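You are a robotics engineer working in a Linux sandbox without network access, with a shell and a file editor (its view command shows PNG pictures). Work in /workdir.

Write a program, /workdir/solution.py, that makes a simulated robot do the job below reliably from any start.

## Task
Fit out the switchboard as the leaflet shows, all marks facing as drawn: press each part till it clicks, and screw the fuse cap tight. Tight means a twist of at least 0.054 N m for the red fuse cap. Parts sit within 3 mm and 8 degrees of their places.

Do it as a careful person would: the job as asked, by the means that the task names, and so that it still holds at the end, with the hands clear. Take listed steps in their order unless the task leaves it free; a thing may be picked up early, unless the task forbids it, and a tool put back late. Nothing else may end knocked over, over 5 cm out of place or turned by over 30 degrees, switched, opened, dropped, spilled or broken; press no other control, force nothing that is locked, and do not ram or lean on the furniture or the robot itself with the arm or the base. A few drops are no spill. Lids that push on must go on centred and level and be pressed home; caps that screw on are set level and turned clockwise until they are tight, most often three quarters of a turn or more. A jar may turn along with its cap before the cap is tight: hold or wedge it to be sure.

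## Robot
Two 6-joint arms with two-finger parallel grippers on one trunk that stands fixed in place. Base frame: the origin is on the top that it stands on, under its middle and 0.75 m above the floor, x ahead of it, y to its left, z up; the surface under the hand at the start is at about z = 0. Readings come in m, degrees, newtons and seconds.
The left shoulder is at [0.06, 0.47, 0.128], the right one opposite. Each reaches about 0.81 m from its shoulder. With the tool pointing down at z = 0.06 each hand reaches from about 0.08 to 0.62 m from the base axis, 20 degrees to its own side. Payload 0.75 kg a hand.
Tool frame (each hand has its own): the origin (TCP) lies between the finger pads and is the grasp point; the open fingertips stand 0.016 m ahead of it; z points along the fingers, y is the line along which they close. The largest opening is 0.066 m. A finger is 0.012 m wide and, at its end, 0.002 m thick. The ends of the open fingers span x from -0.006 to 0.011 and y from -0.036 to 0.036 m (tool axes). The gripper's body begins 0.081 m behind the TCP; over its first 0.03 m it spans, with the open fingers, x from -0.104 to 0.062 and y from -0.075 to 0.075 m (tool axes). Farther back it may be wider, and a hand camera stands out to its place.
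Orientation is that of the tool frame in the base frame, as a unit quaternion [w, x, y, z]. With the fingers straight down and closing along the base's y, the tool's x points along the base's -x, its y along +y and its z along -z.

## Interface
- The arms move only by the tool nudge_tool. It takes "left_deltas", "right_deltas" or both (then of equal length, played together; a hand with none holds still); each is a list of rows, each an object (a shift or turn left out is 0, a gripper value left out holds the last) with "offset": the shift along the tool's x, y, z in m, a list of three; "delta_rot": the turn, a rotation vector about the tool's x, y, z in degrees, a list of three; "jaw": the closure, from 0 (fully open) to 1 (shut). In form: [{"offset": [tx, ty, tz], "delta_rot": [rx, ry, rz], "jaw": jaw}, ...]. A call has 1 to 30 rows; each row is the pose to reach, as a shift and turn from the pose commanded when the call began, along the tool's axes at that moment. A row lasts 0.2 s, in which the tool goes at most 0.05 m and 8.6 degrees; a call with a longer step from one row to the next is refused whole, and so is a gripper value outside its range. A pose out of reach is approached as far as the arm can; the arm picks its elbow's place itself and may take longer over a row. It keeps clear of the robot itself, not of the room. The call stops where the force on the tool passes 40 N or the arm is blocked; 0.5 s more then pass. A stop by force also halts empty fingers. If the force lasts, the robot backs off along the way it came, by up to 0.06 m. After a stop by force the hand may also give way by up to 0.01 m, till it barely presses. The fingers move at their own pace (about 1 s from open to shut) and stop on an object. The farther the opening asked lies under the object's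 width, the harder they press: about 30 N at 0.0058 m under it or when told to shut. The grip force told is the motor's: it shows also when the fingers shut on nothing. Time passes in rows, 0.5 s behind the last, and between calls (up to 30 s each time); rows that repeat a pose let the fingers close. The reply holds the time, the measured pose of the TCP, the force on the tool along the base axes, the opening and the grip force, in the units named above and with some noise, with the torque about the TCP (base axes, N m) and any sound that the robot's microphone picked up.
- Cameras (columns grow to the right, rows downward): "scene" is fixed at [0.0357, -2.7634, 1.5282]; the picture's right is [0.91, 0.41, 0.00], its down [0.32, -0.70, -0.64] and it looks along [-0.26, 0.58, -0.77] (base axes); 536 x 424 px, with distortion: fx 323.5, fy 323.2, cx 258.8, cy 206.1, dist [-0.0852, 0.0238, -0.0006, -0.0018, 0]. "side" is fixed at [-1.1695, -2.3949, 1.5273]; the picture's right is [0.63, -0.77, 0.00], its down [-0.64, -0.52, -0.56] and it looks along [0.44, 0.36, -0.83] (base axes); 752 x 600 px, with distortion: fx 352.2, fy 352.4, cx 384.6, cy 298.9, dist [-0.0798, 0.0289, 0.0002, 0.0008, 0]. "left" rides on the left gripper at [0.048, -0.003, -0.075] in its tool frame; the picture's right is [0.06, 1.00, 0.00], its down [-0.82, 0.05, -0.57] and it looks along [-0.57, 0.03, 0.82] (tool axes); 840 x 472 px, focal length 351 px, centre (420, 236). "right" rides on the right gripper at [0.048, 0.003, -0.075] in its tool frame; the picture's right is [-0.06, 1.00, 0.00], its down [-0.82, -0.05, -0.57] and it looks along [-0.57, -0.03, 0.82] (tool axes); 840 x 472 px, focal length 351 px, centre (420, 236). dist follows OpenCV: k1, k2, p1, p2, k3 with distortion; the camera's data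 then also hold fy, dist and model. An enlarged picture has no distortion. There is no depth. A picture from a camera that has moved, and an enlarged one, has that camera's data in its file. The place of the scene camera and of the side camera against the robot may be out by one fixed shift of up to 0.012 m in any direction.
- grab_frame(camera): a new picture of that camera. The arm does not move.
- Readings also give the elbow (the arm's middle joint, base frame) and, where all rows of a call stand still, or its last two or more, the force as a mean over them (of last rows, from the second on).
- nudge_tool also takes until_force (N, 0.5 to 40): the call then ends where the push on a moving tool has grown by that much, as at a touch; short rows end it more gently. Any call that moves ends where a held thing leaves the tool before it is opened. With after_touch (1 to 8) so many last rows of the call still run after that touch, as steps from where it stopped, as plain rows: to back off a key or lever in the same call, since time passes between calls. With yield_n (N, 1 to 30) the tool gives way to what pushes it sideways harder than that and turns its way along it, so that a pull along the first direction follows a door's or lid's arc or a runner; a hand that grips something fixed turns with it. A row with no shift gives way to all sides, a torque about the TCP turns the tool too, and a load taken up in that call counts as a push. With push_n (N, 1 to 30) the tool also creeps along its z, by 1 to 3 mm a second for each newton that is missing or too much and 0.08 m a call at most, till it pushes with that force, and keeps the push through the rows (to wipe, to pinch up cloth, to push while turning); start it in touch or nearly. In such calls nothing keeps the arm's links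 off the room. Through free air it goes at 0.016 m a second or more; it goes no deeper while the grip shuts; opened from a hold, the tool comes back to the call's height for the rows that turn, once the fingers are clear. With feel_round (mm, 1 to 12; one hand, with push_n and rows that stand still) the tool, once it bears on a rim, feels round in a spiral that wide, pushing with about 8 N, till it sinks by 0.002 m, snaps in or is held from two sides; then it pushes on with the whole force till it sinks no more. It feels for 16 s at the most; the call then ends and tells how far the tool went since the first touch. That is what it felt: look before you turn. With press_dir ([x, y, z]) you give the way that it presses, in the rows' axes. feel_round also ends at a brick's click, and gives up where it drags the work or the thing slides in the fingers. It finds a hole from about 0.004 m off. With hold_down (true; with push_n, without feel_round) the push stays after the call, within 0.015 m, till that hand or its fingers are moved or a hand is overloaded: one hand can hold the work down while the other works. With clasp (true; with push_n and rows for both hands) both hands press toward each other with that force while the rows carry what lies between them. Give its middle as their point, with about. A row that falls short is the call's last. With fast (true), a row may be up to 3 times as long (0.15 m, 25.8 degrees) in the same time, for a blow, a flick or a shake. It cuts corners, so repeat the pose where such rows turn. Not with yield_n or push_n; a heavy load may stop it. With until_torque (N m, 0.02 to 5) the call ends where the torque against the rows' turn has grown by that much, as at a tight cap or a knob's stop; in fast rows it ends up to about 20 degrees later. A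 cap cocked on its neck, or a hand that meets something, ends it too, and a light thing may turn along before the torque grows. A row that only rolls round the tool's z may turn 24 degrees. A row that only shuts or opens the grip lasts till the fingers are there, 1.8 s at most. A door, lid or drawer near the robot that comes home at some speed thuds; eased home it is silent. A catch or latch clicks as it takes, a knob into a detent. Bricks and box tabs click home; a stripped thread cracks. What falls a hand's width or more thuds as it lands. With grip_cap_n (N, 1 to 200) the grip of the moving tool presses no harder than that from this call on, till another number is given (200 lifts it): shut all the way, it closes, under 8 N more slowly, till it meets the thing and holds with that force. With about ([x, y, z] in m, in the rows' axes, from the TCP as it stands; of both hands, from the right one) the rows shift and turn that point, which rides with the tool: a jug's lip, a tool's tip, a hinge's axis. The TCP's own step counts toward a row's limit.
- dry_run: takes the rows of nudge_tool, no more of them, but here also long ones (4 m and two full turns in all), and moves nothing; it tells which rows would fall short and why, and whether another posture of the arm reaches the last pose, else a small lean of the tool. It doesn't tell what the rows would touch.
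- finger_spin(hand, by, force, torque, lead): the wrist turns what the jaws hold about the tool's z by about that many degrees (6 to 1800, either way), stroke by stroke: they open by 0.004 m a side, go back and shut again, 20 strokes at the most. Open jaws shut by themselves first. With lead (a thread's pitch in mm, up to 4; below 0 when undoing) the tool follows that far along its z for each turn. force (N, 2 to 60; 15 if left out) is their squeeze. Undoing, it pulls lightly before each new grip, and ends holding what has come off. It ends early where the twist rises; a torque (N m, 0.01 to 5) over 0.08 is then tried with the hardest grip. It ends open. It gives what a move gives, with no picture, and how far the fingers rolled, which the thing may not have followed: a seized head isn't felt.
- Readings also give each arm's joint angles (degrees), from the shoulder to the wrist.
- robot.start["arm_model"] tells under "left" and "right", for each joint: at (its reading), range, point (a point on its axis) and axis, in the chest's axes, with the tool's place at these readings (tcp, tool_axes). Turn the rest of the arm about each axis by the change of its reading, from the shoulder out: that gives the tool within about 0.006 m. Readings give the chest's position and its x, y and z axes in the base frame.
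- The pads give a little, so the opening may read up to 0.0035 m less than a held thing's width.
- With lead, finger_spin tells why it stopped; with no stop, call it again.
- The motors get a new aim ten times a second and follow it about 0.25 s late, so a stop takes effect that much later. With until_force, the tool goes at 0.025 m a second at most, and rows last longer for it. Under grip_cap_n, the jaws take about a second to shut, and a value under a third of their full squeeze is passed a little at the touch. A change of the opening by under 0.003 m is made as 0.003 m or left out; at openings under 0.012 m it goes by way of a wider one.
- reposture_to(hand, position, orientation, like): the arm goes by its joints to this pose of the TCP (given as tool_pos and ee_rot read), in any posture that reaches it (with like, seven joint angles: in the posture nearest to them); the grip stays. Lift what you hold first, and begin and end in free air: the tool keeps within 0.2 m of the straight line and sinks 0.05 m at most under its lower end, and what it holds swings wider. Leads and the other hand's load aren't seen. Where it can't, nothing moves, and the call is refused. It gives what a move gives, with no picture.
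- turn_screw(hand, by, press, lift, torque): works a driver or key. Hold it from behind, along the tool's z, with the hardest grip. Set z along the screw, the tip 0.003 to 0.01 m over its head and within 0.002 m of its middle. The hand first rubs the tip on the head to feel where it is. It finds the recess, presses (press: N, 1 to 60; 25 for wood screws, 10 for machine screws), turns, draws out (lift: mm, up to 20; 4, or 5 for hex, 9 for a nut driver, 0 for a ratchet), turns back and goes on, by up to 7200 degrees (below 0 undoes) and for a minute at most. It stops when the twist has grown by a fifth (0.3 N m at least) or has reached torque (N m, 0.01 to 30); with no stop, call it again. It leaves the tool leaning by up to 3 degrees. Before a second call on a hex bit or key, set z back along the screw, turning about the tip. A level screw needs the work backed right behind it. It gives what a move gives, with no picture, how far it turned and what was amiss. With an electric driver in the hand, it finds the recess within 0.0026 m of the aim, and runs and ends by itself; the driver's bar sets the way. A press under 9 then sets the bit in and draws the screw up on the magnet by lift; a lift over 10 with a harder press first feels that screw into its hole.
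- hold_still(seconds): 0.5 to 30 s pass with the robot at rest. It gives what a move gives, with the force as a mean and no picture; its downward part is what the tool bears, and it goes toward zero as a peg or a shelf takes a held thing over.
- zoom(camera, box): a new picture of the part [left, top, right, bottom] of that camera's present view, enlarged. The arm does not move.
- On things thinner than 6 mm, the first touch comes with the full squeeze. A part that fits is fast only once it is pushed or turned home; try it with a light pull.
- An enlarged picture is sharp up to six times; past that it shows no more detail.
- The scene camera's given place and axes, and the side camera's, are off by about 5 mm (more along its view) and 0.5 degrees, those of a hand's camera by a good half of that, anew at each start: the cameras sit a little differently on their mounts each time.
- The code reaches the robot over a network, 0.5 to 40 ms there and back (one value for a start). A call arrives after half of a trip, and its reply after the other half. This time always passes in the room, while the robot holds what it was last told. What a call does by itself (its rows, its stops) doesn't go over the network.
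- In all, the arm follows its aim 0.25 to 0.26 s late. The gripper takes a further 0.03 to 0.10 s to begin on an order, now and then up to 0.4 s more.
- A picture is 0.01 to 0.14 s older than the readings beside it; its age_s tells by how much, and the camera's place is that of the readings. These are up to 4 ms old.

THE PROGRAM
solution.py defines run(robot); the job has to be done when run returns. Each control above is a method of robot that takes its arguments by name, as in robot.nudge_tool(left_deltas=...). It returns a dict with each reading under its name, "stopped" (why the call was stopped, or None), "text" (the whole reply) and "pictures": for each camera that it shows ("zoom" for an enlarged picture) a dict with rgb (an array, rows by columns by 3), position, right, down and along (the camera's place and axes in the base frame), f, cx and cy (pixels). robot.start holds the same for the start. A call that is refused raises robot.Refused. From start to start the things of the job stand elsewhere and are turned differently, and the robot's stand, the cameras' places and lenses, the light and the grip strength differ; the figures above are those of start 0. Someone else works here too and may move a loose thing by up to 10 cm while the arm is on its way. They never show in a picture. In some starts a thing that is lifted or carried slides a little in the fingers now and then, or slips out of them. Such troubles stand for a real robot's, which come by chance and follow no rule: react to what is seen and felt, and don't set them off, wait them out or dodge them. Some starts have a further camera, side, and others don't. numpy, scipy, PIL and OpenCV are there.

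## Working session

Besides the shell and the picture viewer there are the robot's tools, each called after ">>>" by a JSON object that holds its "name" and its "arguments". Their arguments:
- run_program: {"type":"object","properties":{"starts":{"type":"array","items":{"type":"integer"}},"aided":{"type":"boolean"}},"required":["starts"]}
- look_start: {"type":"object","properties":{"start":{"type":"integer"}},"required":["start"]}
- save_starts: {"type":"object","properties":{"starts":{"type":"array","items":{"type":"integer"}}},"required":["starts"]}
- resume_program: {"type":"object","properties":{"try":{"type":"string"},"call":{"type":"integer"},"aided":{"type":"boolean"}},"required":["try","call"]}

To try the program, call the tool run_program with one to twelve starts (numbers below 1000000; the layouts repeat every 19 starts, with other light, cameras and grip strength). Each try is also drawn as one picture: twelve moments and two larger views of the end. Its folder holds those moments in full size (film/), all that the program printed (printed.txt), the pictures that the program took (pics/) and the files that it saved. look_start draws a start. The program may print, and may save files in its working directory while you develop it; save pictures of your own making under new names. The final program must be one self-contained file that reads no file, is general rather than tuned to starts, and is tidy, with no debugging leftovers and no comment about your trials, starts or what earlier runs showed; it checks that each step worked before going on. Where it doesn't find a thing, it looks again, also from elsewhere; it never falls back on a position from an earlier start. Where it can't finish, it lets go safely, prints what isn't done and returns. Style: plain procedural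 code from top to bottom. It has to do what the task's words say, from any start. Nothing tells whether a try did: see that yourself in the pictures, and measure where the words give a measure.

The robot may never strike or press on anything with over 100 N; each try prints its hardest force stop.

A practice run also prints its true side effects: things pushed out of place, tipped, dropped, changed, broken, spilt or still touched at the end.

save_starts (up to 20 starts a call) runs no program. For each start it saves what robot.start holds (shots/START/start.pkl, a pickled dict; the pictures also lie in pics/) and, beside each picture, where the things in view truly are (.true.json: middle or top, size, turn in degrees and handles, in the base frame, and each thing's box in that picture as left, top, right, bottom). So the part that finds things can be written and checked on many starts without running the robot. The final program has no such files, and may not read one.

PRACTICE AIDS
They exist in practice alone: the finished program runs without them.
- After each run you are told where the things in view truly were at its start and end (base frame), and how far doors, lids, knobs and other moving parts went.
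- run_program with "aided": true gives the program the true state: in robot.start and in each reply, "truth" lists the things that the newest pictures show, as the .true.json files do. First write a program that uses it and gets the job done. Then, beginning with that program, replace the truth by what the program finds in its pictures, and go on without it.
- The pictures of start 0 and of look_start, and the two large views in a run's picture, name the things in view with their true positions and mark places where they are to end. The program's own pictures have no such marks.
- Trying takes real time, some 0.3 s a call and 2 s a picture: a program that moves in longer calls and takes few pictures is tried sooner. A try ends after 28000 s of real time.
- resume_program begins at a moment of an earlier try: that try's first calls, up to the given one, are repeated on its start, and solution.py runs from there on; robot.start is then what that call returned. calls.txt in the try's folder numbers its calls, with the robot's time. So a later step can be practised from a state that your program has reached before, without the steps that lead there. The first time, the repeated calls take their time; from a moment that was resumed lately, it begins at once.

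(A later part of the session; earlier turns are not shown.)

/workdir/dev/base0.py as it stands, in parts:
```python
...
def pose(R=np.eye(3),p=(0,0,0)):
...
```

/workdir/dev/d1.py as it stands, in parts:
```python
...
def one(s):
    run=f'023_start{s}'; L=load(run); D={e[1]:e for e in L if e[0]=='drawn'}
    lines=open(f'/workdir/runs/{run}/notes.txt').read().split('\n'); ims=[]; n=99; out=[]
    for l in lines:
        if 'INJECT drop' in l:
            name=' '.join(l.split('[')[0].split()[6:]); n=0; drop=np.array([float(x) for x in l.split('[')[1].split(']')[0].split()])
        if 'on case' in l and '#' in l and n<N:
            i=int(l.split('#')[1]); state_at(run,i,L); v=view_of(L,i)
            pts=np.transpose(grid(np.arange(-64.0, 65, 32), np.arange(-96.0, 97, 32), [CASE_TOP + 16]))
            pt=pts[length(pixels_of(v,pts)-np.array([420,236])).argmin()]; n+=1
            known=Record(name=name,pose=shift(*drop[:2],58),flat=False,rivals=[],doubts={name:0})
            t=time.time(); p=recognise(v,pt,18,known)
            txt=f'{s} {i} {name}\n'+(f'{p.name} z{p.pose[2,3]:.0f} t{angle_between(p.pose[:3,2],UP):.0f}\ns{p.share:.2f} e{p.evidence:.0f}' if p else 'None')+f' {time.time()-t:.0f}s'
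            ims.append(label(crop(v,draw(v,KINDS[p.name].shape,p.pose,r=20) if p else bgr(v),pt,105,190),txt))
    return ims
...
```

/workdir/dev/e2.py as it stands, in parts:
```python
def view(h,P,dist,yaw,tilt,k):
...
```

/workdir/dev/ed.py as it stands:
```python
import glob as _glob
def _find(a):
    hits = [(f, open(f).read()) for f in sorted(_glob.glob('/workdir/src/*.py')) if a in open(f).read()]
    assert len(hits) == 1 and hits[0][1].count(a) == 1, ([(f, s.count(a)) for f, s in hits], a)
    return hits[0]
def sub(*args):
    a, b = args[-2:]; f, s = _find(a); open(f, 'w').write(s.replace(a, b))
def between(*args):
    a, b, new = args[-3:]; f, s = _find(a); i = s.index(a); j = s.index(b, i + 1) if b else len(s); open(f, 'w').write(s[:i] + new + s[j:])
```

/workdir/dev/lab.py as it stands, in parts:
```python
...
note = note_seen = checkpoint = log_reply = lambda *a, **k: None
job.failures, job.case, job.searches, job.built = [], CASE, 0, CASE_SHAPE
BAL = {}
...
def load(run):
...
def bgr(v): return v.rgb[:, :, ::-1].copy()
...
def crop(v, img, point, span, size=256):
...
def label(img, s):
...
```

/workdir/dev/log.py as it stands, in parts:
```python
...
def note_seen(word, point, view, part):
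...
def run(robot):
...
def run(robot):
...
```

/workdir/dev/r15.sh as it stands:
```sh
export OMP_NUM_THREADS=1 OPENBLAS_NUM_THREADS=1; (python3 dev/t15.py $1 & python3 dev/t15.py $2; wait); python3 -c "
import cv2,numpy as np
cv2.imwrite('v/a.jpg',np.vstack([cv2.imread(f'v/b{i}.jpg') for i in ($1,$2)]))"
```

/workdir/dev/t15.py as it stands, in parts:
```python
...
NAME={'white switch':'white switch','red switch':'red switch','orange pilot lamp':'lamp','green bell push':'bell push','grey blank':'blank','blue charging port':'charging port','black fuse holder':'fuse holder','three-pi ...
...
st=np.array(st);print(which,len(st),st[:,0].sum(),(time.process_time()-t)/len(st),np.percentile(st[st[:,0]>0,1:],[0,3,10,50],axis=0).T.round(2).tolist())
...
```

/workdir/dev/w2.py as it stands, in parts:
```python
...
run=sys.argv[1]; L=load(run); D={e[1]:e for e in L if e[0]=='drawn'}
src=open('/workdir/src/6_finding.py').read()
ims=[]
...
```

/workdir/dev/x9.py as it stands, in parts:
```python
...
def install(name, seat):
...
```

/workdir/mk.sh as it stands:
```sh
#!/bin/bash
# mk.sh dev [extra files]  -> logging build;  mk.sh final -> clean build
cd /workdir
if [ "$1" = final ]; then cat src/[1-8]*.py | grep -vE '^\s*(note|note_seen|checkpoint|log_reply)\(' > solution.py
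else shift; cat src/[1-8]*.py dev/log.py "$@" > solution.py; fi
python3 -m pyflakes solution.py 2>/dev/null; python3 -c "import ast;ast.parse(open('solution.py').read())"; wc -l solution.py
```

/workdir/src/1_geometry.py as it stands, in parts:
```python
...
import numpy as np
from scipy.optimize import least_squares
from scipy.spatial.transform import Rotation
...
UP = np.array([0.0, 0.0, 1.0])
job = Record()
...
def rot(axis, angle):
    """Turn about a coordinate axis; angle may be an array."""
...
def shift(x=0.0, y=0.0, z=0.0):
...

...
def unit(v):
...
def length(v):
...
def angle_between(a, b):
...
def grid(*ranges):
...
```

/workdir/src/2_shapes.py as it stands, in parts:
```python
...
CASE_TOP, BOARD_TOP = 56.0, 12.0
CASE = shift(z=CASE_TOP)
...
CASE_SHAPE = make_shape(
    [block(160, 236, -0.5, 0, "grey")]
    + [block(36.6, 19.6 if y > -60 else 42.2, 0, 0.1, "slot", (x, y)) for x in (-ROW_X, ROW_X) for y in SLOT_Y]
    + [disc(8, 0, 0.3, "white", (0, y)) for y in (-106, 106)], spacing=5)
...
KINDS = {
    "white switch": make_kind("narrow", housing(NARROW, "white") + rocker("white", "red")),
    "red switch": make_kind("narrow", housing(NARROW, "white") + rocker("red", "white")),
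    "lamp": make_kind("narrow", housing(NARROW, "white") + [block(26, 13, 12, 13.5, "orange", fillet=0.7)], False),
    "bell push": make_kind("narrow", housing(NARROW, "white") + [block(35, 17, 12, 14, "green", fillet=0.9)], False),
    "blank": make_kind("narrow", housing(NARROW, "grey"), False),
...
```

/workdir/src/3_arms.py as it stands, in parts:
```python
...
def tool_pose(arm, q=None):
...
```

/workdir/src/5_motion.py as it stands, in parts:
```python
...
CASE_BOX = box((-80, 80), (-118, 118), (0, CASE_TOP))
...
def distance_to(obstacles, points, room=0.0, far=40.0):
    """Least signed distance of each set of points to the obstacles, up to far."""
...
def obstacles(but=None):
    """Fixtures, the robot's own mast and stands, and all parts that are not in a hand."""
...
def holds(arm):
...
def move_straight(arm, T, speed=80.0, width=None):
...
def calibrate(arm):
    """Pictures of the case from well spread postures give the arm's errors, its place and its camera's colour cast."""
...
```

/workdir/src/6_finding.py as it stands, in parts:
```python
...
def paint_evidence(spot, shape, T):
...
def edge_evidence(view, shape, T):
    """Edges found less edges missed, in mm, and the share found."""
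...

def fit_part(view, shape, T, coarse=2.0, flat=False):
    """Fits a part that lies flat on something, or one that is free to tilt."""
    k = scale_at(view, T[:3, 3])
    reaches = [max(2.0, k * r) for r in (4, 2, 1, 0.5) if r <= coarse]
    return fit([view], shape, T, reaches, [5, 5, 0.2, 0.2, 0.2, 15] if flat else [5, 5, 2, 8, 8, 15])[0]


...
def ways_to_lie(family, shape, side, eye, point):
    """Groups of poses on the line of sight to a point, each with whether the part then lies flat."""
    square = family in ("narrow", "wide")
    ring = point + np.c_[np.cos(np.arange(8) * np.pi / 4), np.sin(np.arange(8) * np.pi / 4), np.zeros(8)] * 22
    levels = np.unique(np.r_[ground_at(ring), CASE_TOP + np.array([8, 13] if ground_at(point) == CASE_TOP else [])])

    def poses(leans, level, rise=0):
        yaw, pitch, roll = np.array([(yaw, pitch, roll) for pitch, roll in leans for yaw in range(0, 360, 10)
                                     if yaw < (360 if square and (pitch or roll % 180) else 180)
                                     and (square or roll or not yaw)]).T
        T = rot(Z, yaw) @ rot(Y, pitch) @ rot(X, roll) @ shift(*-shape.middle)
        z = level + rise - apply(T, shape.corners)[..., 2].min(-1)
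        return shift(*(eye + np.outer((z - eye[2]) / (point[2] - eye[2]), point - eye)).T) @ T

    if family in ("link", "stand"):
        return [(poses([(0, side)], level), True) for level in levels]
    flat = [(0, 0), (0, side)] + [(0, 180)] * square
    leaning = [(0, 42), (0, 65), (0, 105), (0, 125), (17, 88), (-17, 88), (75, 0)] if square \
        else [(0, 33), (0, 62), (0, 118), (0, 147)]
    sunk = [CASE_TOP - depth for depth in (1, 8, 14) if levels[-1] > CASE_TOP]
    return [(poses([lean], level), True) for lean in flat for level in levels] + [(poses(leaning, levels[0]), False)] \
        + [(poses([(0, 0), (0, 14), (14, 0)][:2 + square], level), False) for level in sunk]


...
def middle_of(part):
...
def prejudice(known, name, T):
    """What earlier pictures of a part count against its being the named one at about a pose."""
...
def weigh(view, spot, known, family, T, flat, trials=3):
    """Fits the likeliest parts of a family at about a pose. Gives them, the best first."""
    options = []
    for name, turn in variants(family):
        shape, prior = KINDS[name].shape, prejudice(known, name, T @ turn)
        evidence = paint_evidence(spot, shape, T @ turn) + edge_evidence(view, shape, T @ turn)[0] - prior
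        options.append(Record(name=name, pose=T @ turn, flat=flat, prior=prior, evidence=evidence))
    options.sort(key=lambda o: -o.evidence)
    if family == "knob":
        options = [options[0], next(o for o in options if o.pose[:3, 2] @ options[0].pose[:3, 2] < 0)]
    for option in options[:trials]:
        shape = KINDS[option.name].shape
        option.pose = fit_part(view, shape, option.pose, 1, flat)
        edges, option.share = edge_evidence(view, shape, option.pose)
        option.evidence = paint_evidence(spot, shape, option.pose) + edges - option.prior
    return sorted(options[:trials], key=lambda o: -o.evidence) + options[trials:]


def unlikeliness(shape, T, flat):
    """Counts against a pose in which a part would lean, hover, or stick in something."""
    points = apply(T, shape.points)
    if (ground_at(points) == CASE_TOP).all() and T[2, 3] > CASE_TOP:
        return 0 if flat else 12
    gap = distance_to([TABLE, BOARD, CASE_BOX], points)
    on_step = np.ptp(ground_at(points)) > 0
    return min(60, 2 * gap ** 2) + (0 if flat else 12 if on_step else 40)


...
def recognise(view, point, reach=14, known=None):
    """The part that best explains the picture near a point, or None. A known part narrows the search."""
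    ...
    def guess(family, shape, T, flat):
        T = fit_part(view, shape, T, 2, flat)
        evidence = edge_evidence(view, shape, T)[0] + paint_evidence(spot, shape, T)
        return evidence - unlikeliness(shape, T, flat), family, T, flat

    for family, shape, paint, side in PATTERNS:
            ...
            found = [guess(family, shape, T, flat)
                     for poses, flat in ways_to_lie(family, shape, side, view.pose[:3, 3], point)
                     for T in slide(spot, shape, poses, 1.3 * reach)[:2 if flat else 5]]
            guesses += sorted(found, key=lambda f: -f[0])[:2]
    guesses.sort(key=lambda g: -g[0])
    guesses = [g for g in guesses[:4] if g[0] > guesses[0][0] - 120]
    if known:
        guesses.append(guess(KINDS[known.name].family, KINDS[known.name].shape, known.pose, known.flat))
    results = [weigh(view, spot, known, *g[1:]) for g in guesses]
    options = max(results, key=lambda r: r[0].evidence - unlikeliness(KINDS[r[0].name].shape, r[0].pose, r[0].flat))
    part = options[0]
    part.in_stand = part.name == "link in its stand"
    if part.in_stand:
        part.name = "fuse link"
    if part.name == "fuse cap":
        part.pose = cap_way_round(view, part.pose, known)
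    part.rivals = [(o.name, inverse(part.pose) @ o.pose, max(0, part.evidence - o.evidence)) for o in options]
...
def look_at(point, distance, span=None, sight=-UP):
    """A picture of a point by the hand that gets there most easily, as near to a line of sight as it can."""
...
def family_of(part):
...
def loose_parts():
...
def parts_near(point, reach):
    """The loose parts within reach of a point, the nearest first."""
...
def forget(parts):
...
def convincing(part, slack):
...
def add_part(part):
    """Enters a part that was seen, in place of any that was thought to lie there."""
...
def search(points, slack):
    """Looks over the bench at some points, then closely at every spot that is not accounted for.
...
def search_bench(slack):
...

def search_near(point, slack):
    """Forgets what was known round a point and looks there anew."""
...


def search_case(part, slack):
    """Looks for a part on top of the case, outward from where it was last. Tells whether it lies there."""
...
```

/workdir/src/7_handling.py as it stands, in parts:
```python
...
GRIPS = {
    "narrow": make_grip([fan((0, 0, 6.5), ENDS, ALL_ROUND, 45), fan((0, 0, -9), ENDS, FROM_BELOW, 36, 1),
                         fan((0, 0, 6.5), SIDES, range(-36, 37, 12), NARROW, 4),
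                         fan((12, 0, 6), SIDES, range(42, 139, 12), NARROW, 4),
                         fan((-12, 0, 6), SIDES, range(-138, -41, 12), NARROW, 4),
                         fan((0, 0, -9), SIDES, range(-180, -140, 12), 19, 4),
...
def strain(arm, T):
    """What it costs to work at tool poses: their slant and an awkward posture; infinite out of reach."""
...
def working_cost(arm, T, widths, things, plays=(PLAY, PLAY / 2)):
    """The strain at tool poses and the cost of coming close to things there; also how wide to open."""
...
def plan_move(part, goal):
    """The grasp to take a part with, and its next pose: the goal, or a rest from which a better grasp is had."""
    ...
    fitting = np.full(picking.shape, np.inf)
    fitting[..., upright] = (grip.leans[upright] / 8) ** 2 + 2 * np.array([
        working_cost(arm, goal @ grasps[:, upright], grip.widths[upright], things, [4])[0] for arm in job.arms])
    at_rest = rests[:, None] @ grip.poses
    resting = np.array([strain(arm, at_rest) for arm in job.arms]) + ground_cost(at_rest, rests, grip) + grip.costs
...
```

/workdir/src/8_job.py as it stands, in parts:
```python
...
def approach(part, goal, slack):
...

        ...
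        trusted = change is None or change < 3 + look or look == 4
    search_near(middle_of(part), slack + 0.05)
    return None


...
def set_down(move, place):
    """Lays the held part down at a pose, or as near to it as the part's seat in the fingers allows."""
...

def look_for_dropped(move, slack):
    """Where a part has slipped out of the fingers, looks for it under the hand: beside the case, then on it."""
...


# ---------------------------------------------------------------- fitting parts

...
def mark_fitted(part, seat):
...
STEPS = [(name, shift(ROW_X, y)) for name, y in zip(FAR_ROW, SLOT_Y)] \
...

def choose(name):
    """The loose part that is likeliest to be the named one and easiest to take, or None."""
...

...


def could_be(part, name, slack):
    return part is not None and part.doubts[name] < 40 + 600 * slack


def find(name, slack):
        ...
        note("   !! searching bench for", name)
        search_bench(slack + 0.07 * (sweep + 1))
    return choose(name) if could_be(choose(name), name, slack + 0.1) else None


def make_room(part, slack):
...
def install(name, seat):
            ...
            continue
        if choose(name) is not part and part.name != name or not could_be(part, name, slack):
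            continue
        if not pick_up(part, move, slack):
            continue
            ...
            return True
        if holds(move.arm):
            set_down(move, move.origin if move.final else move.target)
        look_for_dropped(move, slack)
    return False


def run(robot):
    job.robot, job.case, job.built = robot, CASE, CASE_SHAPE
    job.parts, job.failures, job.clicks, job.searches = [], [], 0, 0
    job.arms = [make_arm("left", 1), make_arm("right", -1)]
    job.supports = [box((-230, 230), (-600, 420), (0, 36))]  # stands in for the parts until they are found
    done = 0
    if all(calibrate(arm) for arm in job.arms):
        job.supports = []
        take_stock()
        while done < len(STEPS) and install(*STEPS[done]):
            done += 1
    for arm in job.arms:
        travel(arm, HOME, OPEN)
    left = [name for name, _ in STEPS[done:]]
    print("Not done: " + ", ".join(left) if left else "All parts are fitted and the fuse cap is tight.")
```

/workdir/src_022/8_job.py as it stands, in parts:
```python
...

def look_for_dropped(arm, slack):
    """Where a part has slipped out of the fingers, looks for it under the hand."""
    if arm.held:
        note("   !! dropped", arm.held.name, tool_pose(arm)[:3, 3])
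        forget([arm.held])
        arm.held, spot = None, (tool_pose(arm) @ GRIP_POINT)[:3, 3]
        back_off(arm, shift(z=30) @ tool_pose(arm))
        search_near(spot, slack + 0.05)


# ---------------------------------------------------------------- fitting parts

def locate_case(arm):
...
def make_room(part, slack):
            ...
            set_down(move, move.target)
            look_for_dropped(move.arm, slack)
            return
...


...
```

View /workdir/v/a.jpg

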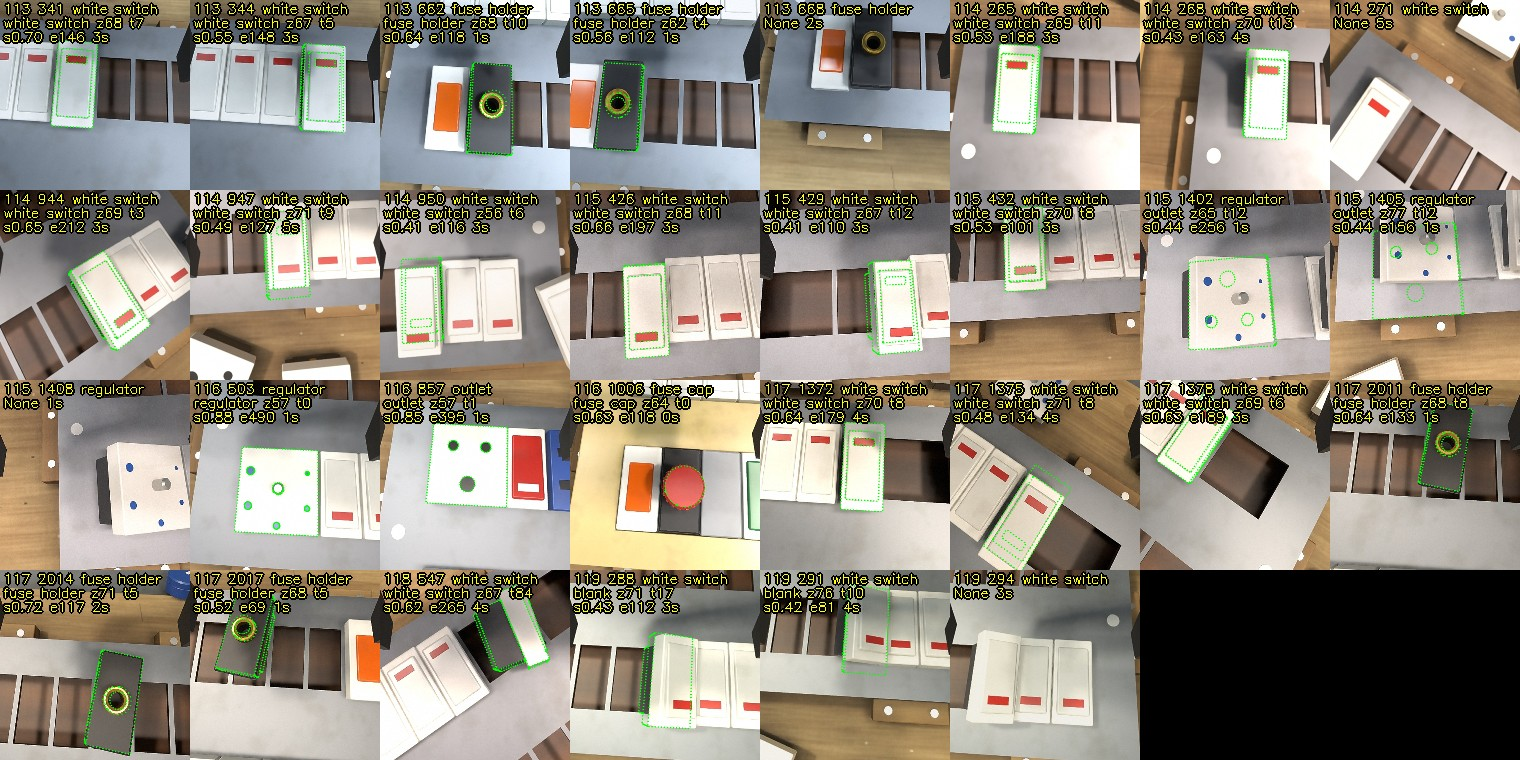

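```bash
cd /workdir; cat > /tmp/e.py <<'E'
exec(open('dev/ed.py').read())
sub('''def unlikeliness(shape, T, flat):''','''def polish(view, spot, option):
    """A leaning part shows its tilt and distance only weakly, so its fit is tried again from other ones."""
    shape, best = KINDS[option.name].shape, (option.evidence, option.pose)
    for attempt in range(3):
        face = best[1] @ shift(z=12)
        sight = unit(face[:3, 3] - view.pose[:3, 3])
        guesses = [face @ rot(axis, tilt) for axis in (X, Y) for tilt in (-12, 12)] \\
            + [shift(*sight * way) @ face for way in (-6, 6)]
        poses = [fit_part(view, shape, T @ shift(z=-12)) for T in guesses]
        best = max([best] + [(evidence_for(view, spot, shape, T) - option.prior, T) for T in poses], key=lambda f: f[0])
    return best[1]


def unlikeliness(shape, T, flat):''')
sub('''def fit_part(view, shape, T, coarse=2.0, flat=False):''','''def evidence_for(view, spot, shape, T):
    return paint_evidence(spot, shape, T) + edge_evidence(view, shape, T)[0]


def fit_part(view, shape, T, coarse=2.0, flat=False):''')
sub('''        shape, prior = KINDS[name].shape, prejudice(known, name, T @ turn)
        evidence = paint_evidence(spot, shape, T @ turn) + edge_evidence(view, shape, T @ turn)[0] - prior
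''','''        prior = prejudice(known, name, T @ turn)
        evidence = evidence_for(view, spot, KINDS[name].shape, T @ turn) - prior
''')
sub('''        evidence = edge_evidence(view, shape, T)[0] + paint_evidence(spot, shape, T)
        return evidence - unlikeliness(shape, T, flat), family, T, flat
''','''        return evidence_for(view, spot, shape, T) - unlikeliness(shape, T, flat), family, T, flat
''')
sub('''    results = [weigh(view, spot, known, *g[1:]) for g in guesses]
''','''    results = [weigh(view, spot, known, *g[1:]) for g in guesses]
    for leaning in sorted((r[0] for r in results if not r[0].flat), key=lambda o: -o.evidence)[:1]:
        results.append(weigh(view, spot, known, family_of(leaning), polish(view, spot, leaning), False))
''')
sub('''(0, 14), (14, 0)]''','''(0, 18), (18, 0)]''')
sub('''from scipy.optimize import least_squares''','''from scipy.optimize import least_squares, linear_sum_assignment''')
between('def choose(name):','def could_be(','''def candidates(name):
    """The loose parts that get a name when all are shared out among the steps that remain."""
    names = [other for other, _ in job.steps if KINDS[other].family == KINDS[name].family]
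    parts = [part for part in loose_parts() if name in part.doubts]
    doubts = np.reshape([part.doubts[other] for part in parts for other in names], (-1, len(names)))
    return [parts[i] for i, k in zip(*linear_sum_assignment(doubts)) if names[k] == name]


def choose(name):
    """The loose part that is likeliest to be the named one and easiest to take, or None."""
    def cost(part):
        failures = sum(length(T[:3, 3] - middle_of(part)) < 25 for T in job.failures)
        on_case = middle_of(part)[2] > CASE_TOP - 8
        return part.doubts[name] + 10 * failures - 100 * on_case \\
            + 0.01 * angle_between(part.pose[:3, 2], UP) - 0.001 * part.pose[1, 3]

    return min(candidates(name), key=cost, default=None)


''')
sub('''        if choose(name) is not part and part.name != name or not could_be(part, name, slack):
            continue
''','''        if all(other is not part for other in candidates(name)) or not could_be(part, name, slack):
            continue
''')
sub('''    done = 0
    if all(calibrate(arm) for arm in job.arms):''','''    if all(calibrate(arm) for arm in job.arms):''')
sub('''        while done < len(STEPS) and install(*STEPS[done]):
            done += 1
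''','''        while job.steps and install(*job.steps[0]):
            del job.steps[0]
''')
sub('''    left = [name for name, _ in STEPS[done:]]
    print("Not done: " + ", ".join(left) if left else "All parts are fitted and the fuse cap is tight.")''',
'''    left = ", ".join(name for name, _ in job.steps)
    print("Not done: " + left if left else "All parts are fitted and the fuse cap is tight.")''')
sub('''    job.robot, job.case, job.built = robot, CASE, CASE_SHAPE
''','''    job.robot, job.steps, job.case, job.built = robot, list(STEPS), CASE, CASE_SHAPE
''')
E
python3 /tmp/e.py; sed -i 's/doubts={name:0})/doubts={n:100*(n!=name) for n in KINDS})/' dev/d1.py; OMP_NUM_THREADS=1 timeout 570 python3 dev/d1.py 3
```

```text
(no output)
```

View /workdir/v/a.jpg

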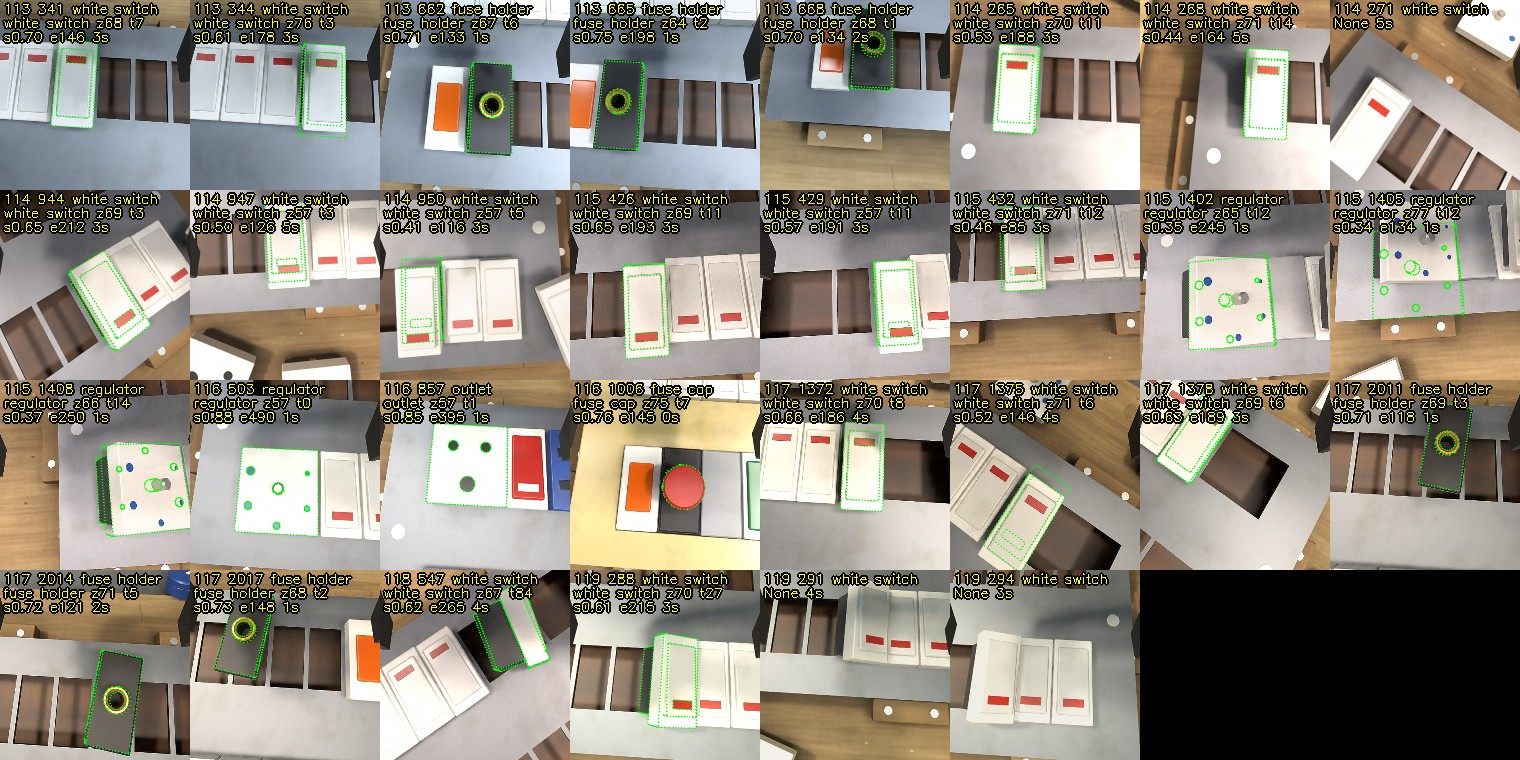

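```bash
cd /workdir; cat > /tmp/e.py <<'E'
exec(open('dev/ed.py').read())
s=open('src/6_finding.py').read()
s=s[:s.index('def search_near(point, slack):')]+'''def search_case(name, near, slack):
    """Looks for a part on top of the case, outward from a point; at a hint of it, also from other sides."""
    known = Record(name=name, pose=job.case @ shift(z=2) @ job.steps[0][1], flat=False, rivals=[],
                   doubts={other: 100 * (other != name) for other in KINDS})
    points = np.transpose(grid(np.arange(-60.0, 61, 30), np.arange(-96.0, 97, 32), [CASE_TOP + 16]))
    for point in points[np.argsort(length(points - near))]:
        for look in range(5):
            view = look_at(point, 160, 110, 0.5 * (look > 0) * rot(Z, 90 * look)[:3, 0] - UP)
            seen = view and recognise(view, point, 18, known)
            note_seen("on case", point, view, seen)
            if not seen or seen.evidence < 35:
                break
            if convincing(seen, slack) and seen.name == name:
                add_part(seen)
                return
            point = np.r_[middle_of(seen)[:2], point[2]]


def search_near(part, slack):
    """Forgets a part and its neighbours and looks there anew: on the bench and, if need be, on the case."""
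    point, kin = middle_of(part), [family_of(other) for other in job.parts].count(family_of(part))
    note("search near", point)
    forget(parts_near(point, 45))
    search([np.r_[point[:2] + 60 * rot(Z, turn)[:2, 0], 20] for turn in (0, 120, 240)], slack + 0.05)
    if [family_of(other) for other in job.parts].count(family_of(part)) < kin and part.name != "cover" \\
            and point[2] > CASE_TOP - 8 and distance_to([CASE_BOX], point[None] * [1, 1, 0]) < 30:
        search_case(part.name, point, slack)
'''
open('src/6_finding.py','w').write(s)
for f in ('src/7_handling.py','src/8_job.py'):
    s=open(f).read(); s=s.replace('search_near(middle_of(part), slack + 0.05)','search_near(part, slack)'); open(f,'w').write(s)
between('def look_for_dropped(move, slack):','# ---------------------------------------------------------------- fitting parts','''def look_for_dropped(arm, slack):
    """Where a part has slipped out of the fingers, looks for it under the hand."""
    part = arm.held
    if part:
        note("   !! dropped", part.name, tool_pose(arm)[:3, 3])
        arm.held, part.pose = None, tool_pose(arm) @ arm.in_hand
        move_straight(arm, shift(z=30) @ tool_pose(arm))
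        if part.name != "cover":
            search_near(part, slack)


''')
s=open('src/8_job.py').read(); s=s.replace('look_for_dropped(move, slack)','look_for_dropped(move.arm, slack)'); open('src/8_job.py','w').write(s)
sub('''        search_bench(slack + 0.07 * (sweep + 1))
''','''        search_bench(slack + 0.07 * (sweep + 1))
        if not choose(name) and name != "cover":
            search_case(name, (job.case @ job.steps[0][1])[:3, 3], slack + 0.07 * sweep)
''')
E
python3 /tmp/e.py; grep -n "search_near\|look_for_dropped" src/*; sed -i 's/job.failures, job.case, job.searches, job.built = \[\], CASE, 0, CASE_SHAPE/job.failures, job.case, job.searches, job.built, job.steps = [], CASE, 0, CASE_SHAPE, list(STEPS)/' dev/lab.py; (time bash dev/r15.sh 0 1) 2>&1 | tail -8
```

```text
src/6_finding.py:413:def search_near(part, slack):
src/8_job.py:43:    search_near(part, slack)
src/8_job.py:62:        search_near(part, slack)
src/8_job.py:135:def look_for_dropped(arm, slack):
src/8_job.py:143:            search_near(part, slack)
src/8_job.py:412:            look_for_dropped(move.arm, slack)
src/8_job.py:414:    search_near(part, slack)
src/8_job.py:439:        look_for_dropped(move.arm, slack)
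  File "/workdir/dev/t15.py", line 11, in <module>
    tilt=angle_between(r.pose[:3,2],UP);tt=v.tag[1][3];d=length(middle_of(r)-p);m=(sorted(r.doubts.values())+[999])[1]
                       ^^^^^^
AttributeError: 'NoneType' object has no attribute 'pose'

real	3m30.456s
user	6m55.066s
sys	0m0.685s
```

```bash
cd /workdir; python3 - <<'E'
s=open('dev/t15.py').read()
s=s.replace("        tilt=angle_between","        if r is None: st.append((0,0,0,0)); ims.append(label(crop(v,bgr(v),p,80,200),f'{run[9:]} {v.index} {NAME[n]}\\nNONE')); continue\n        tilt=angle_between")
open('dev/t15.py','w').write(s)
E
(time bash dev/r15.sh 0 1) 2>&1 | tail -8
```

```text
1 172 170.0 1.5951314232209302 [[98.91, 112.29, 186.55, 443.71], [0.45, 0.57, 0.61, 0.76], [0.0, 4.54, 16.89, 54.99]]
0 172 165.0 1.6011222793081394 [[100.65, 108.7, 162.04, 412.47], [0.42, 0.51, 0.55, 0.65], [0.0, 2.7, 13.9, 57.05]]

real	4m37.423s
user	9m9.925s
sys	0m0.912s
```

View /workdir/v/a.jpg

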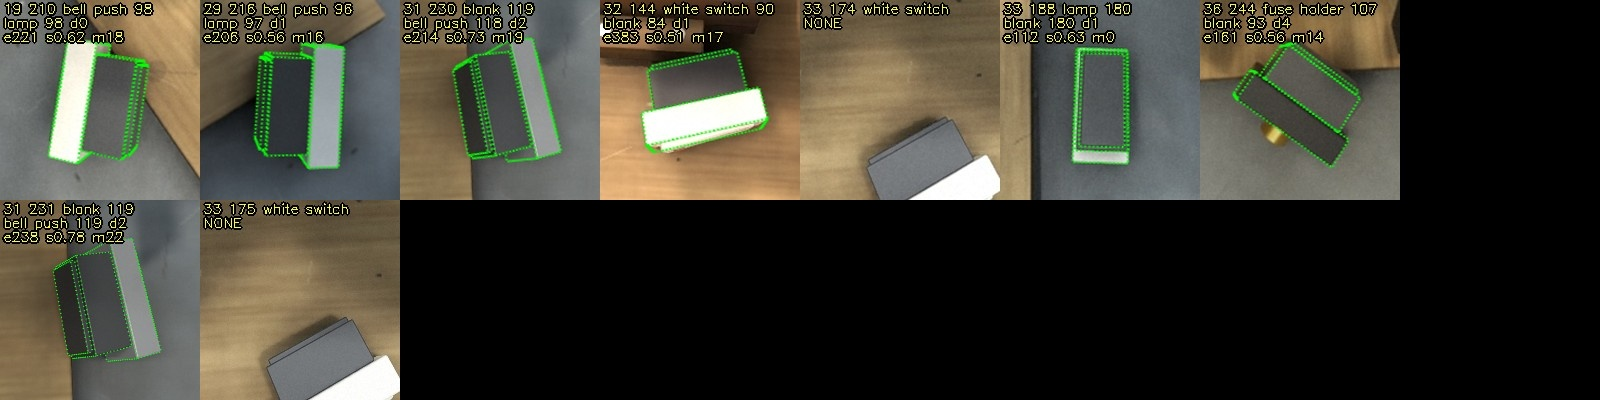

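```bash
cd /workdir; awk '$1>=1120 && $1<=1140' runs/023_start117/notes.txt | cut -c1-130; awk '$1>=405 && $1<=499' runs/023_start113/notes.txt | cut -c1-130;  awk '$1>=779 && $1<=1000' runs/023_start116/notes.txt | cut -c1-130 | grep -v "clue\|case"
```

```text
1120 2439 checkpoint ==== lamp rss 324
1120 2439 plan lamp right 45.00 59.00 False
1123 2452 review lamp [-146.7 -201.6   10.4] t84 d0.5 0.52 e47 [254] #1464
1125 2459 at grasp [ 8.5 -1.7  7.8] [ 5.8  1.4 10. ]
1125 2459    !! grasp failed
1127 2462 search near [-146.7 -201.6   10.4]
1135 2479 clue nothing [-184. -174.   20.] #1477
1137 2483 clue nothing [-228. -204.   20.] #1480
1139 2487 clue nothing [-260. -244.   20.] #1483
405 824 checkpoint ==== regulator rss 308
405 824 plan regulator right 45 59.00 True
409 836 review regulator [ 136.9 -129.2   31.3] t0 d0.2 0.89 e749 [326] #463
414 843 at grasp [0.1 0.8 0.8] [-1.9 -1.3  0. ]
415 845 gripped 43.80 32.90
419 857 in hand [1.8 0.  0.1 0.1 1.  0. ] 0.81 2.31 #474
420 857 case [ 0.2  0.2 -0.1 -0.1 -0.   0.4] 0.63 #476
423 868 in hand [ 0.4  0.   1.9 -0.1  2.2  0.1] 0.79 1.45 #480
424 870 set down [-0.5  0.   0.5] [ 3.7  4.4 -0.1] 43.80
426 873 plan regulator right 45 59.00 True
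428 875 review regulator [ 136.4 -129.3   31.3] t0 d0.3 0.89 e749 [356] #486
432 882 at grasp [-0.6 -0.1 -0.8] [ 0.  -0.3  0.6]
433 883 gripped 43.80 33.50
437 896 in hand [-2.2 -0.   2.7 -0.   0.4  0.1] 0.79 4.19 #496
439 898 in hand [-2.2 -0.   2.8 -0.1  0.4  0.1] 0.80 4.24 #499
440 898 case [ 0.1  0.3 -0.3 -0.1 -0.1  0.4] 0.64 #501
443 909 in hand [-0.  -0.   0.   0.  -0.1  0. ] 0.83 0.06 #505
444 911 set down [-1.1  0.1  0.5] [-1.7 -1.6 -0.6] 43.80
446 914 plan regulator right 45 59.00 False
448 921 review regulator [ 136.3 -128.2   31.1] t0 d1.4 0.82 e764 [353] #511
452 928 at grasp [-0.   0.8  0.7] [-1.4 -2.  -0.1]
453 930 gripped 43.80 33.10
456 936 in hand [ 2.1  0.   3.6 -0.1 -1.  -0. ] 0.78 4.74 #520
458 938 in hand [ 2.1  0.   3.6 -0.1 -1.  -0. ] 0.78 4.75 #523
460 942 set down [-0.9  0.7  0. ] [ 0.1  3.  -0.5] 43.80
462 944 plan regulator left 45 59.00 True
465 956 review regulator [-170.9  -55.4   19.6] t1 d1.1 0.84 e429 [348] #531
467 960 at grasp [0.2 0.9 0.5] [-0.9 -1.1 -0.7]
468 962 gripped 43.80 33.20
469 964    !! nudge_tool stopped in row 6 (left hand): the held thing left the tool; the commanded pose is now the measured one []
469 964    !! dropped regulator [-174.5  -53.8   79.9]
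471 966 search near [-171.6  -53.2   62.1]
479 980 found regulator [-170.7  -45.4   19.6] t0 d7.2 0.85 e512 [191] #546
479 980 plan regulator left 45 59.00 True
481 987 review regulator [-171.1  -45.7   19.6] t1 d0.5 0.84 e460 [308] #549
484 993 at grasp [-0.2  0.3  1.7] [ 0.   0.9 -0.4]
485 994 gripped 43.80 32.70
488 1000 in hand [-0.6  0.1 -0.2  0.2  0.  -0.1] 0.79 1.01 #557
489 1000 case [ 0.4 -0.2  0.1 -0.1  0.   0.3] 0.67 #559
494 1007 hover [0.4 0.1 0.1] [-0.5 -0.1 -0.2] [-54.5  38.1  57.6   0.7  83.   37.5]
495 1010 down [-0.9 -0.   7.7] [-2.1  2.6 -1.2]
496 1012 pushed 19 [-1.1 -0.1 -1. ] [ 2.5 -3.  20.1] 1
499 1016 checkpoint ==== lamp rss 308
499 1016 plan lamp right 45.00 59.00 False
779 1566 checkpoint ==== cover rss 307
779 1566 plan cover left 32 46.00 True
781 1569 review cover [ 59.7 285.1  29.7] t0 d0.2 0.65 e0 [] #886
783 1573 at grasp [ 0.6 -0.3  0.3] [ 3.3 -0.7  0.9]
784 1574 gripped 30.90 32.90
785 1576    !! INJECT cover offset 3.77
787 1583 in hand [-1.   0.   0.2 -0.2  0.1  0.1] 0.57 1.38 #893
791 1587 hover [ 0.3  0.3 -0.6] [ 0.4 -0.2 -1.7] [ -53.2   19.8   88.7    0.2   68.8 -144.4]
792 1589 down [ 0.5 -0.2 -0.6] [0.5 0.4 0.7]
797 1597 tips [ 0.7 -0.   7. ] [-0.7  0.6  7.3]
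798 1601 pressed [0.4 0.1 6.3] [-3.7  4.2 30.4] 0
802 1607 tips [ 0.1 -0.1  7. ] [ 0.1 -0.2  7.5]
803 1611 pressed [-0.2  0.4  6.1] [-1.8  3.7 32.7] 0
808 1618 tips [0.  0.2 7. ] [-0.1  0.6  5.2]
809 1622 pressed [-0.4  0.4  6.3] [-1.7  3.8 30.8] 0
815 1638    !! shoved -1 [ 1.4 -2.   0.9] [-2.3 -2.7 -2.1]
822 1655    !! shoved 1 [ 0.1  3.  -1.3] [-2.2  2.9 -1. ]
826 1662 tips [0.4 0.3 3.5] [ 1.9 -2.  -0.4]
827 1666 pressed [-0.5  1.4 -0.6] [-0.5  1.3 32. ] 1
829 1668 checkpoint ==== fuse link rss 307
829 1668 plan fuse link left 6 20.00 True
831 1675 review fuse link [-70.2 175.6  27.9] t0 d1.0 0.60 e80 [] #939
831 1675 plan fuse link left 6 20.00 True
834 1681 at grasp [-0.4 -0.1 -0.4] [ 0.4  0.6 -0.2]
835 1682 gripped 4.80 32.90
838 1686 in hand [-0.5 -0.1 -0.  -0.9 -0.8  0. ] 0.72 1.21 #947
842 1690 hover [-0.2 -0.   0.4] [-1.3  1.1 -0.5] [-52.8   8.4 100.9  -0.8  69.2   6.5]
843 1692 down [-0.1 -0.   1.1] [ 0.9 -2.6  1.2]
844 1695 pushed [ 0.6 -1.  -2.2] [-1.5  1.5  4.5]
847 1698 checkpoint ==== fuse cap rss 307
847 1698 plan fuse cap left 20 34.00 False
849 1705 review fuse cap [-51.2 318.9  21.7] t90 d0.3 0.60 e133 [] #960
851 1709 at grasp [-0.9  0.  -0.7] [-0.2  0.5 -1.7]
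852 1710 gripped 18.30 33.40
855 1717 in hand [-0.3  0.1  1.9 -0.1 -1.4 -0.1] 0.74 1.57 #967
857 1720 set down [ 0.9 -0.4 -0. ] [0.7 0.  0.1] 18.30
859 1723 plan fuse cap left 20 34.00 False
861 1728 review fuse cap [-168.8   95.9    9.8] t90 d1.3 0.57 e129 [] #974
863 1731 at grasp [-0.5 -0.4 -0.2] [ 0.7 -2.2 -1.1]
864 1732 gripped 18.30 33.50
867 1740 in hand [-0.1  0.1 -1.5 -0.1  1.2 -0.6] 0.87 1.66 #981
868 1742 set down [0.7 0.1 0.8] [0.8 1.2 1.3] 18.30
870 1745 plan fuse cap left 20 34.00 True
872 1750 review fuse cap [-168.3   36.1   12.9] t0 d1.5 0.66 e149 [] #987
872 1750 plan fuse cap left 20 34.00 True
876 1758 at grasp [-0.7  0.3  0. ] [-0.4 -0.1 -0.7]
877 1759 gripped 18.00 33.00
880 1765    !! INJECT drop low fuse cap [-38.   56.5  94.6]
881 1766    !! dropped fuse cap [-36.9  54.4 119.7]
882 1768 search near [-38.2  55.5  85. ]
890 1782 plan fuse cap left 20 34.00 True
892 1786 review fuse cap [-38.   54.4  80.9] t180 d0.4 0.51 e75 [] #1009
892 1786 plan fuse cap right 20 34.00 False
895 1798 review fuse cap [-33.7  59.2  81. ] t0 d6.4 0.43 e67 [] #1013
895 1798 plan fuse cap left 20 34.00 True
898 1808 review fuse cap [-37.5  55.4  81.1] t0 d5.4 0.64 e99 [] #1017
898 1808 plan fuse cap left 20 34.00 True
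900 1810 review fuse cap [-37.2  55.4  81.1] t0 d0.3 0.65 e96 [] #1020
900 1810 plan fuse cap left 20 34.00 True
905 1819 at grasp [-0.4 -0.5  0.6] [-0.9 -0.3  0.5]
906 1820 gripped 17.70 33.30
909 1824 in hand [-0.4  0.1 -0.   0.1  0.7 -0.2] 0.82 1.07 #1030
912 1827 hover [-0.  -0.3 -0.5] [ 1.  -1.8  0.2] [-53.2   6.7 102.5  -0.2  67.1   6.1]
913 1829 down [ 0.   0.1 -1.4] [ 0.7 -0.6  2.4]
914 1832 pushed [ 0.8 -0.7 -1.4] [-1.2  1.7  7.2]
916 1839 turned 145.61  [ 1. -8.  7.] [-1.9  1.6 -1.3] 17.70 94.97
922 1863 turned 145.38  [14.  5.  4.] [ 0.7 -0.9  0.2] 18.00 95.07
928 1889 turned 145.23  [ 3.  3. 12.] [-0.1 -1.   0.2] 18.30 93.97
934 1904    !! nudge_tool stopped in row 4 (left hand): the torque grew by the amount asked; the commanded pose is now the measure
934 1904 turned -134.83 stopped in row 4 (le [-10.  -5. -16.] [-0.5  0.2  0.1] 17.70 95.25
936 1906 twist -115.76 [ 4. 10. 32.] [-0.9 -1.   0.4] 18.30
938 1909 checkpoint ==== knob rss 307
938 1909 plan knob left 28 42.00 True
940 1914 review knob [-150.8  205.8    8.4] t0 d0.5 0.71 e215 [] #1063
943 1919 at grasp [-0.3 -0.6  0.2] [ 0.6 -0.9 -0.7]
944 1920 gripped 27.00 33.00
947 1925 in hand [-0.3  0.1  0.3 -0.3 -1.3  2.4] 0.88 1.47 #1071
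956 1936 hover [ 0.3 -0.7 -1.7] [ 5.6 -6.2  0.9] [-56.2  44.   46.6   3.6  93.   30.4]
957 1938 down [ 0.1 -0.6  7.6] [-1.5  2.7  4.6]
958 1946    !! nudge_tool stopped in row 5 (left hand): it sank and bears again, or is held from two sides; the commanded pose is 
958 1946    !! felt [-0.4 -0.7  2.6] [-3.4  4.7  0.9]
962 1950 knob set [ 0.1  0.6  2.2 -1.3  0.1  1.6] 0.64 #1088
970 1960 tips [-0.7  1.3  1.9] [-3.2  4.1 -2. ]
971 1964 pressed [-0.2  0.4  0.2] [-0.3  3.  31.2] 1
977 1976 final #1104
979 1978 final #1107
```

```bash
cd /workdir; cat > /tmp/e.py <<'E'
exec(open('dev/ed.py').read())
sub('''    fitting[..., upright] = (grip.leans[upright] / 8) ** 2 + 2 * np.array([
        working_cost(arm, goal @ grasps[:, upright], grip.widths[upright], things, [4])[0] for arm in job.arms])
''','''    seated = goal @ grasps[:, upright]
    fitting[..., upright] = (grip.leans[upright] / 8) ** 2 + 2 * np.array([
        np.maximum(working_cost(arm, seated, grip.widths[upright], things, [4])[0], strain(arm, shift(z=28) @ seated))
        for arm in job.arms])
''')
sub('''        if holds(move.arm):
            set_down(move, move.origin if move.final else move.target)
''','''        if holds(move.arm):
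            job.failures += [move.origin @ move.grasp] * bool(move.final)
            set_down(move, move.origin if move.final else move.target)
''')
E
python3 /tmp/e.py; cat dev/mem.py | head -20; python3 - <<'E'
exec(open('/workdir/dev/lab.py').read())
# every step must stay plannable for the extreme case positions
for run in ('023_start113','023_start119','023_start116','022_start109','022_start106'):
    L=load(run); f=sorted(glob.glob(f'/workdir/runs/{run}/state_*.pkl'),key=lambda f:int(f.split('_')[-1][:-4]))[2]
    vars(job).update(pickle.load(open(f,'rb'))); job.built=CASE_SHAPE; job.steps=list(STEPS); out=[]
    while job.steps:
        name,seat=job.steps[0]; p=choose(name); m=p and plan_move(p,job.case@seat)
        out.append('-' if not m else m.arm.name[0].upper() if m.final else m.arm.name[0])
        if p: mark_fitted(p,seat)
        del job.steps[0]
    print(run,round(job.arms[0].base[1,3]),''.join(out))
E
./mk.sh dev
```

```text
import sys, resource, tracemalloc
exec(open('dev/lab.py').read())
st = pickle.load(open(sys.argv[1], 'rb')); vars(job).update(st)
print('rss at load', resource.getrusage(0).ru_maxrss // 1024)
for name, seat in STEPS[::-1]:
    part = choose(name)
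    if part is None: continue
    tracemalloc.start(); t = time.process_time()
    m = plan_move(part, job.case @ seat)
    print(name, 'cpu %.1f' % (time.process_time() - t), 'peak MB %.0f' % (tracemalloc.get_traced_memory()[1] / 1e6), m and (m.arm.name, m.final), flush=True)
    tracemalloc.stop()
print('rss', resource.getrusage(0).ru_maxrss // 1024)
023_start113 -109 rrrrr-rrrrrrrLLLlL
023_start119 -110 rlrrr-LrrrlrlLLLlL
023_start116 -110 rrrrr-LrrrrlRlLLlL
022_start109 -109 rlrrr-LrrrrrRLLLlL
022_start106 -111 rrrrrrLrrr-rrLLLrL
1865 solution.py
```

```bash
cd /workdir; python3 - <<'E'
exec(open('/workdir/dev/lab.py').read())
for run in ('023_start113','023_start116','022_start109','022_start106'):
    L=load(run); f=sorted(glob.glob(f'/workdir/runs/{run}/state_*.pkl'),key=lambda f:int(f.split('_')[-1][:-4]))[2]
    vars(job).update(pickle.load(open(f,'rb'))); job.built=CASE_SHAPE; job.steps=list(STEPS); out=[]
    while job.steps:
        name,seat=job.steps[0]; p=choose(name); m=p and plan_move(p,job.case@seat)
        if not m:
            print(run,name,p and (p.name,middle_of(p),angle_between(p.pose[:3,2],UP)),len(job.parts),[ (o.name,round(length(middle_of(o)-middle_of(p)))) for o in parts_near(middle_of(p),70)] if p else '')
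            if p:
                g=GRIPS[family_of(p)]; G=g.turns[:,None]@g.poses; up=(g.leans<=12)&(g.costs==0); th=obstacles(but=p)
                print('  pick',[working_cost(a,p.pose@G,g.widths,th)[0].min() for a in job.arms],'fit',[(working_cost(a,job.case@seat@G[:,up],g.widths[up],th,[4])[0].min(),strain(a,shift(z=28)@job.case@seat@G[:,up]).min()) for a in job.arms])
        if p: mark_fitted(p,seat)
        del job.steps[0]
E
```

```text
023_start113 white switch None 18 
023_start116 white switch None 18 
022_start109 white switch None 18 
022_start106 bell push None 18 
```

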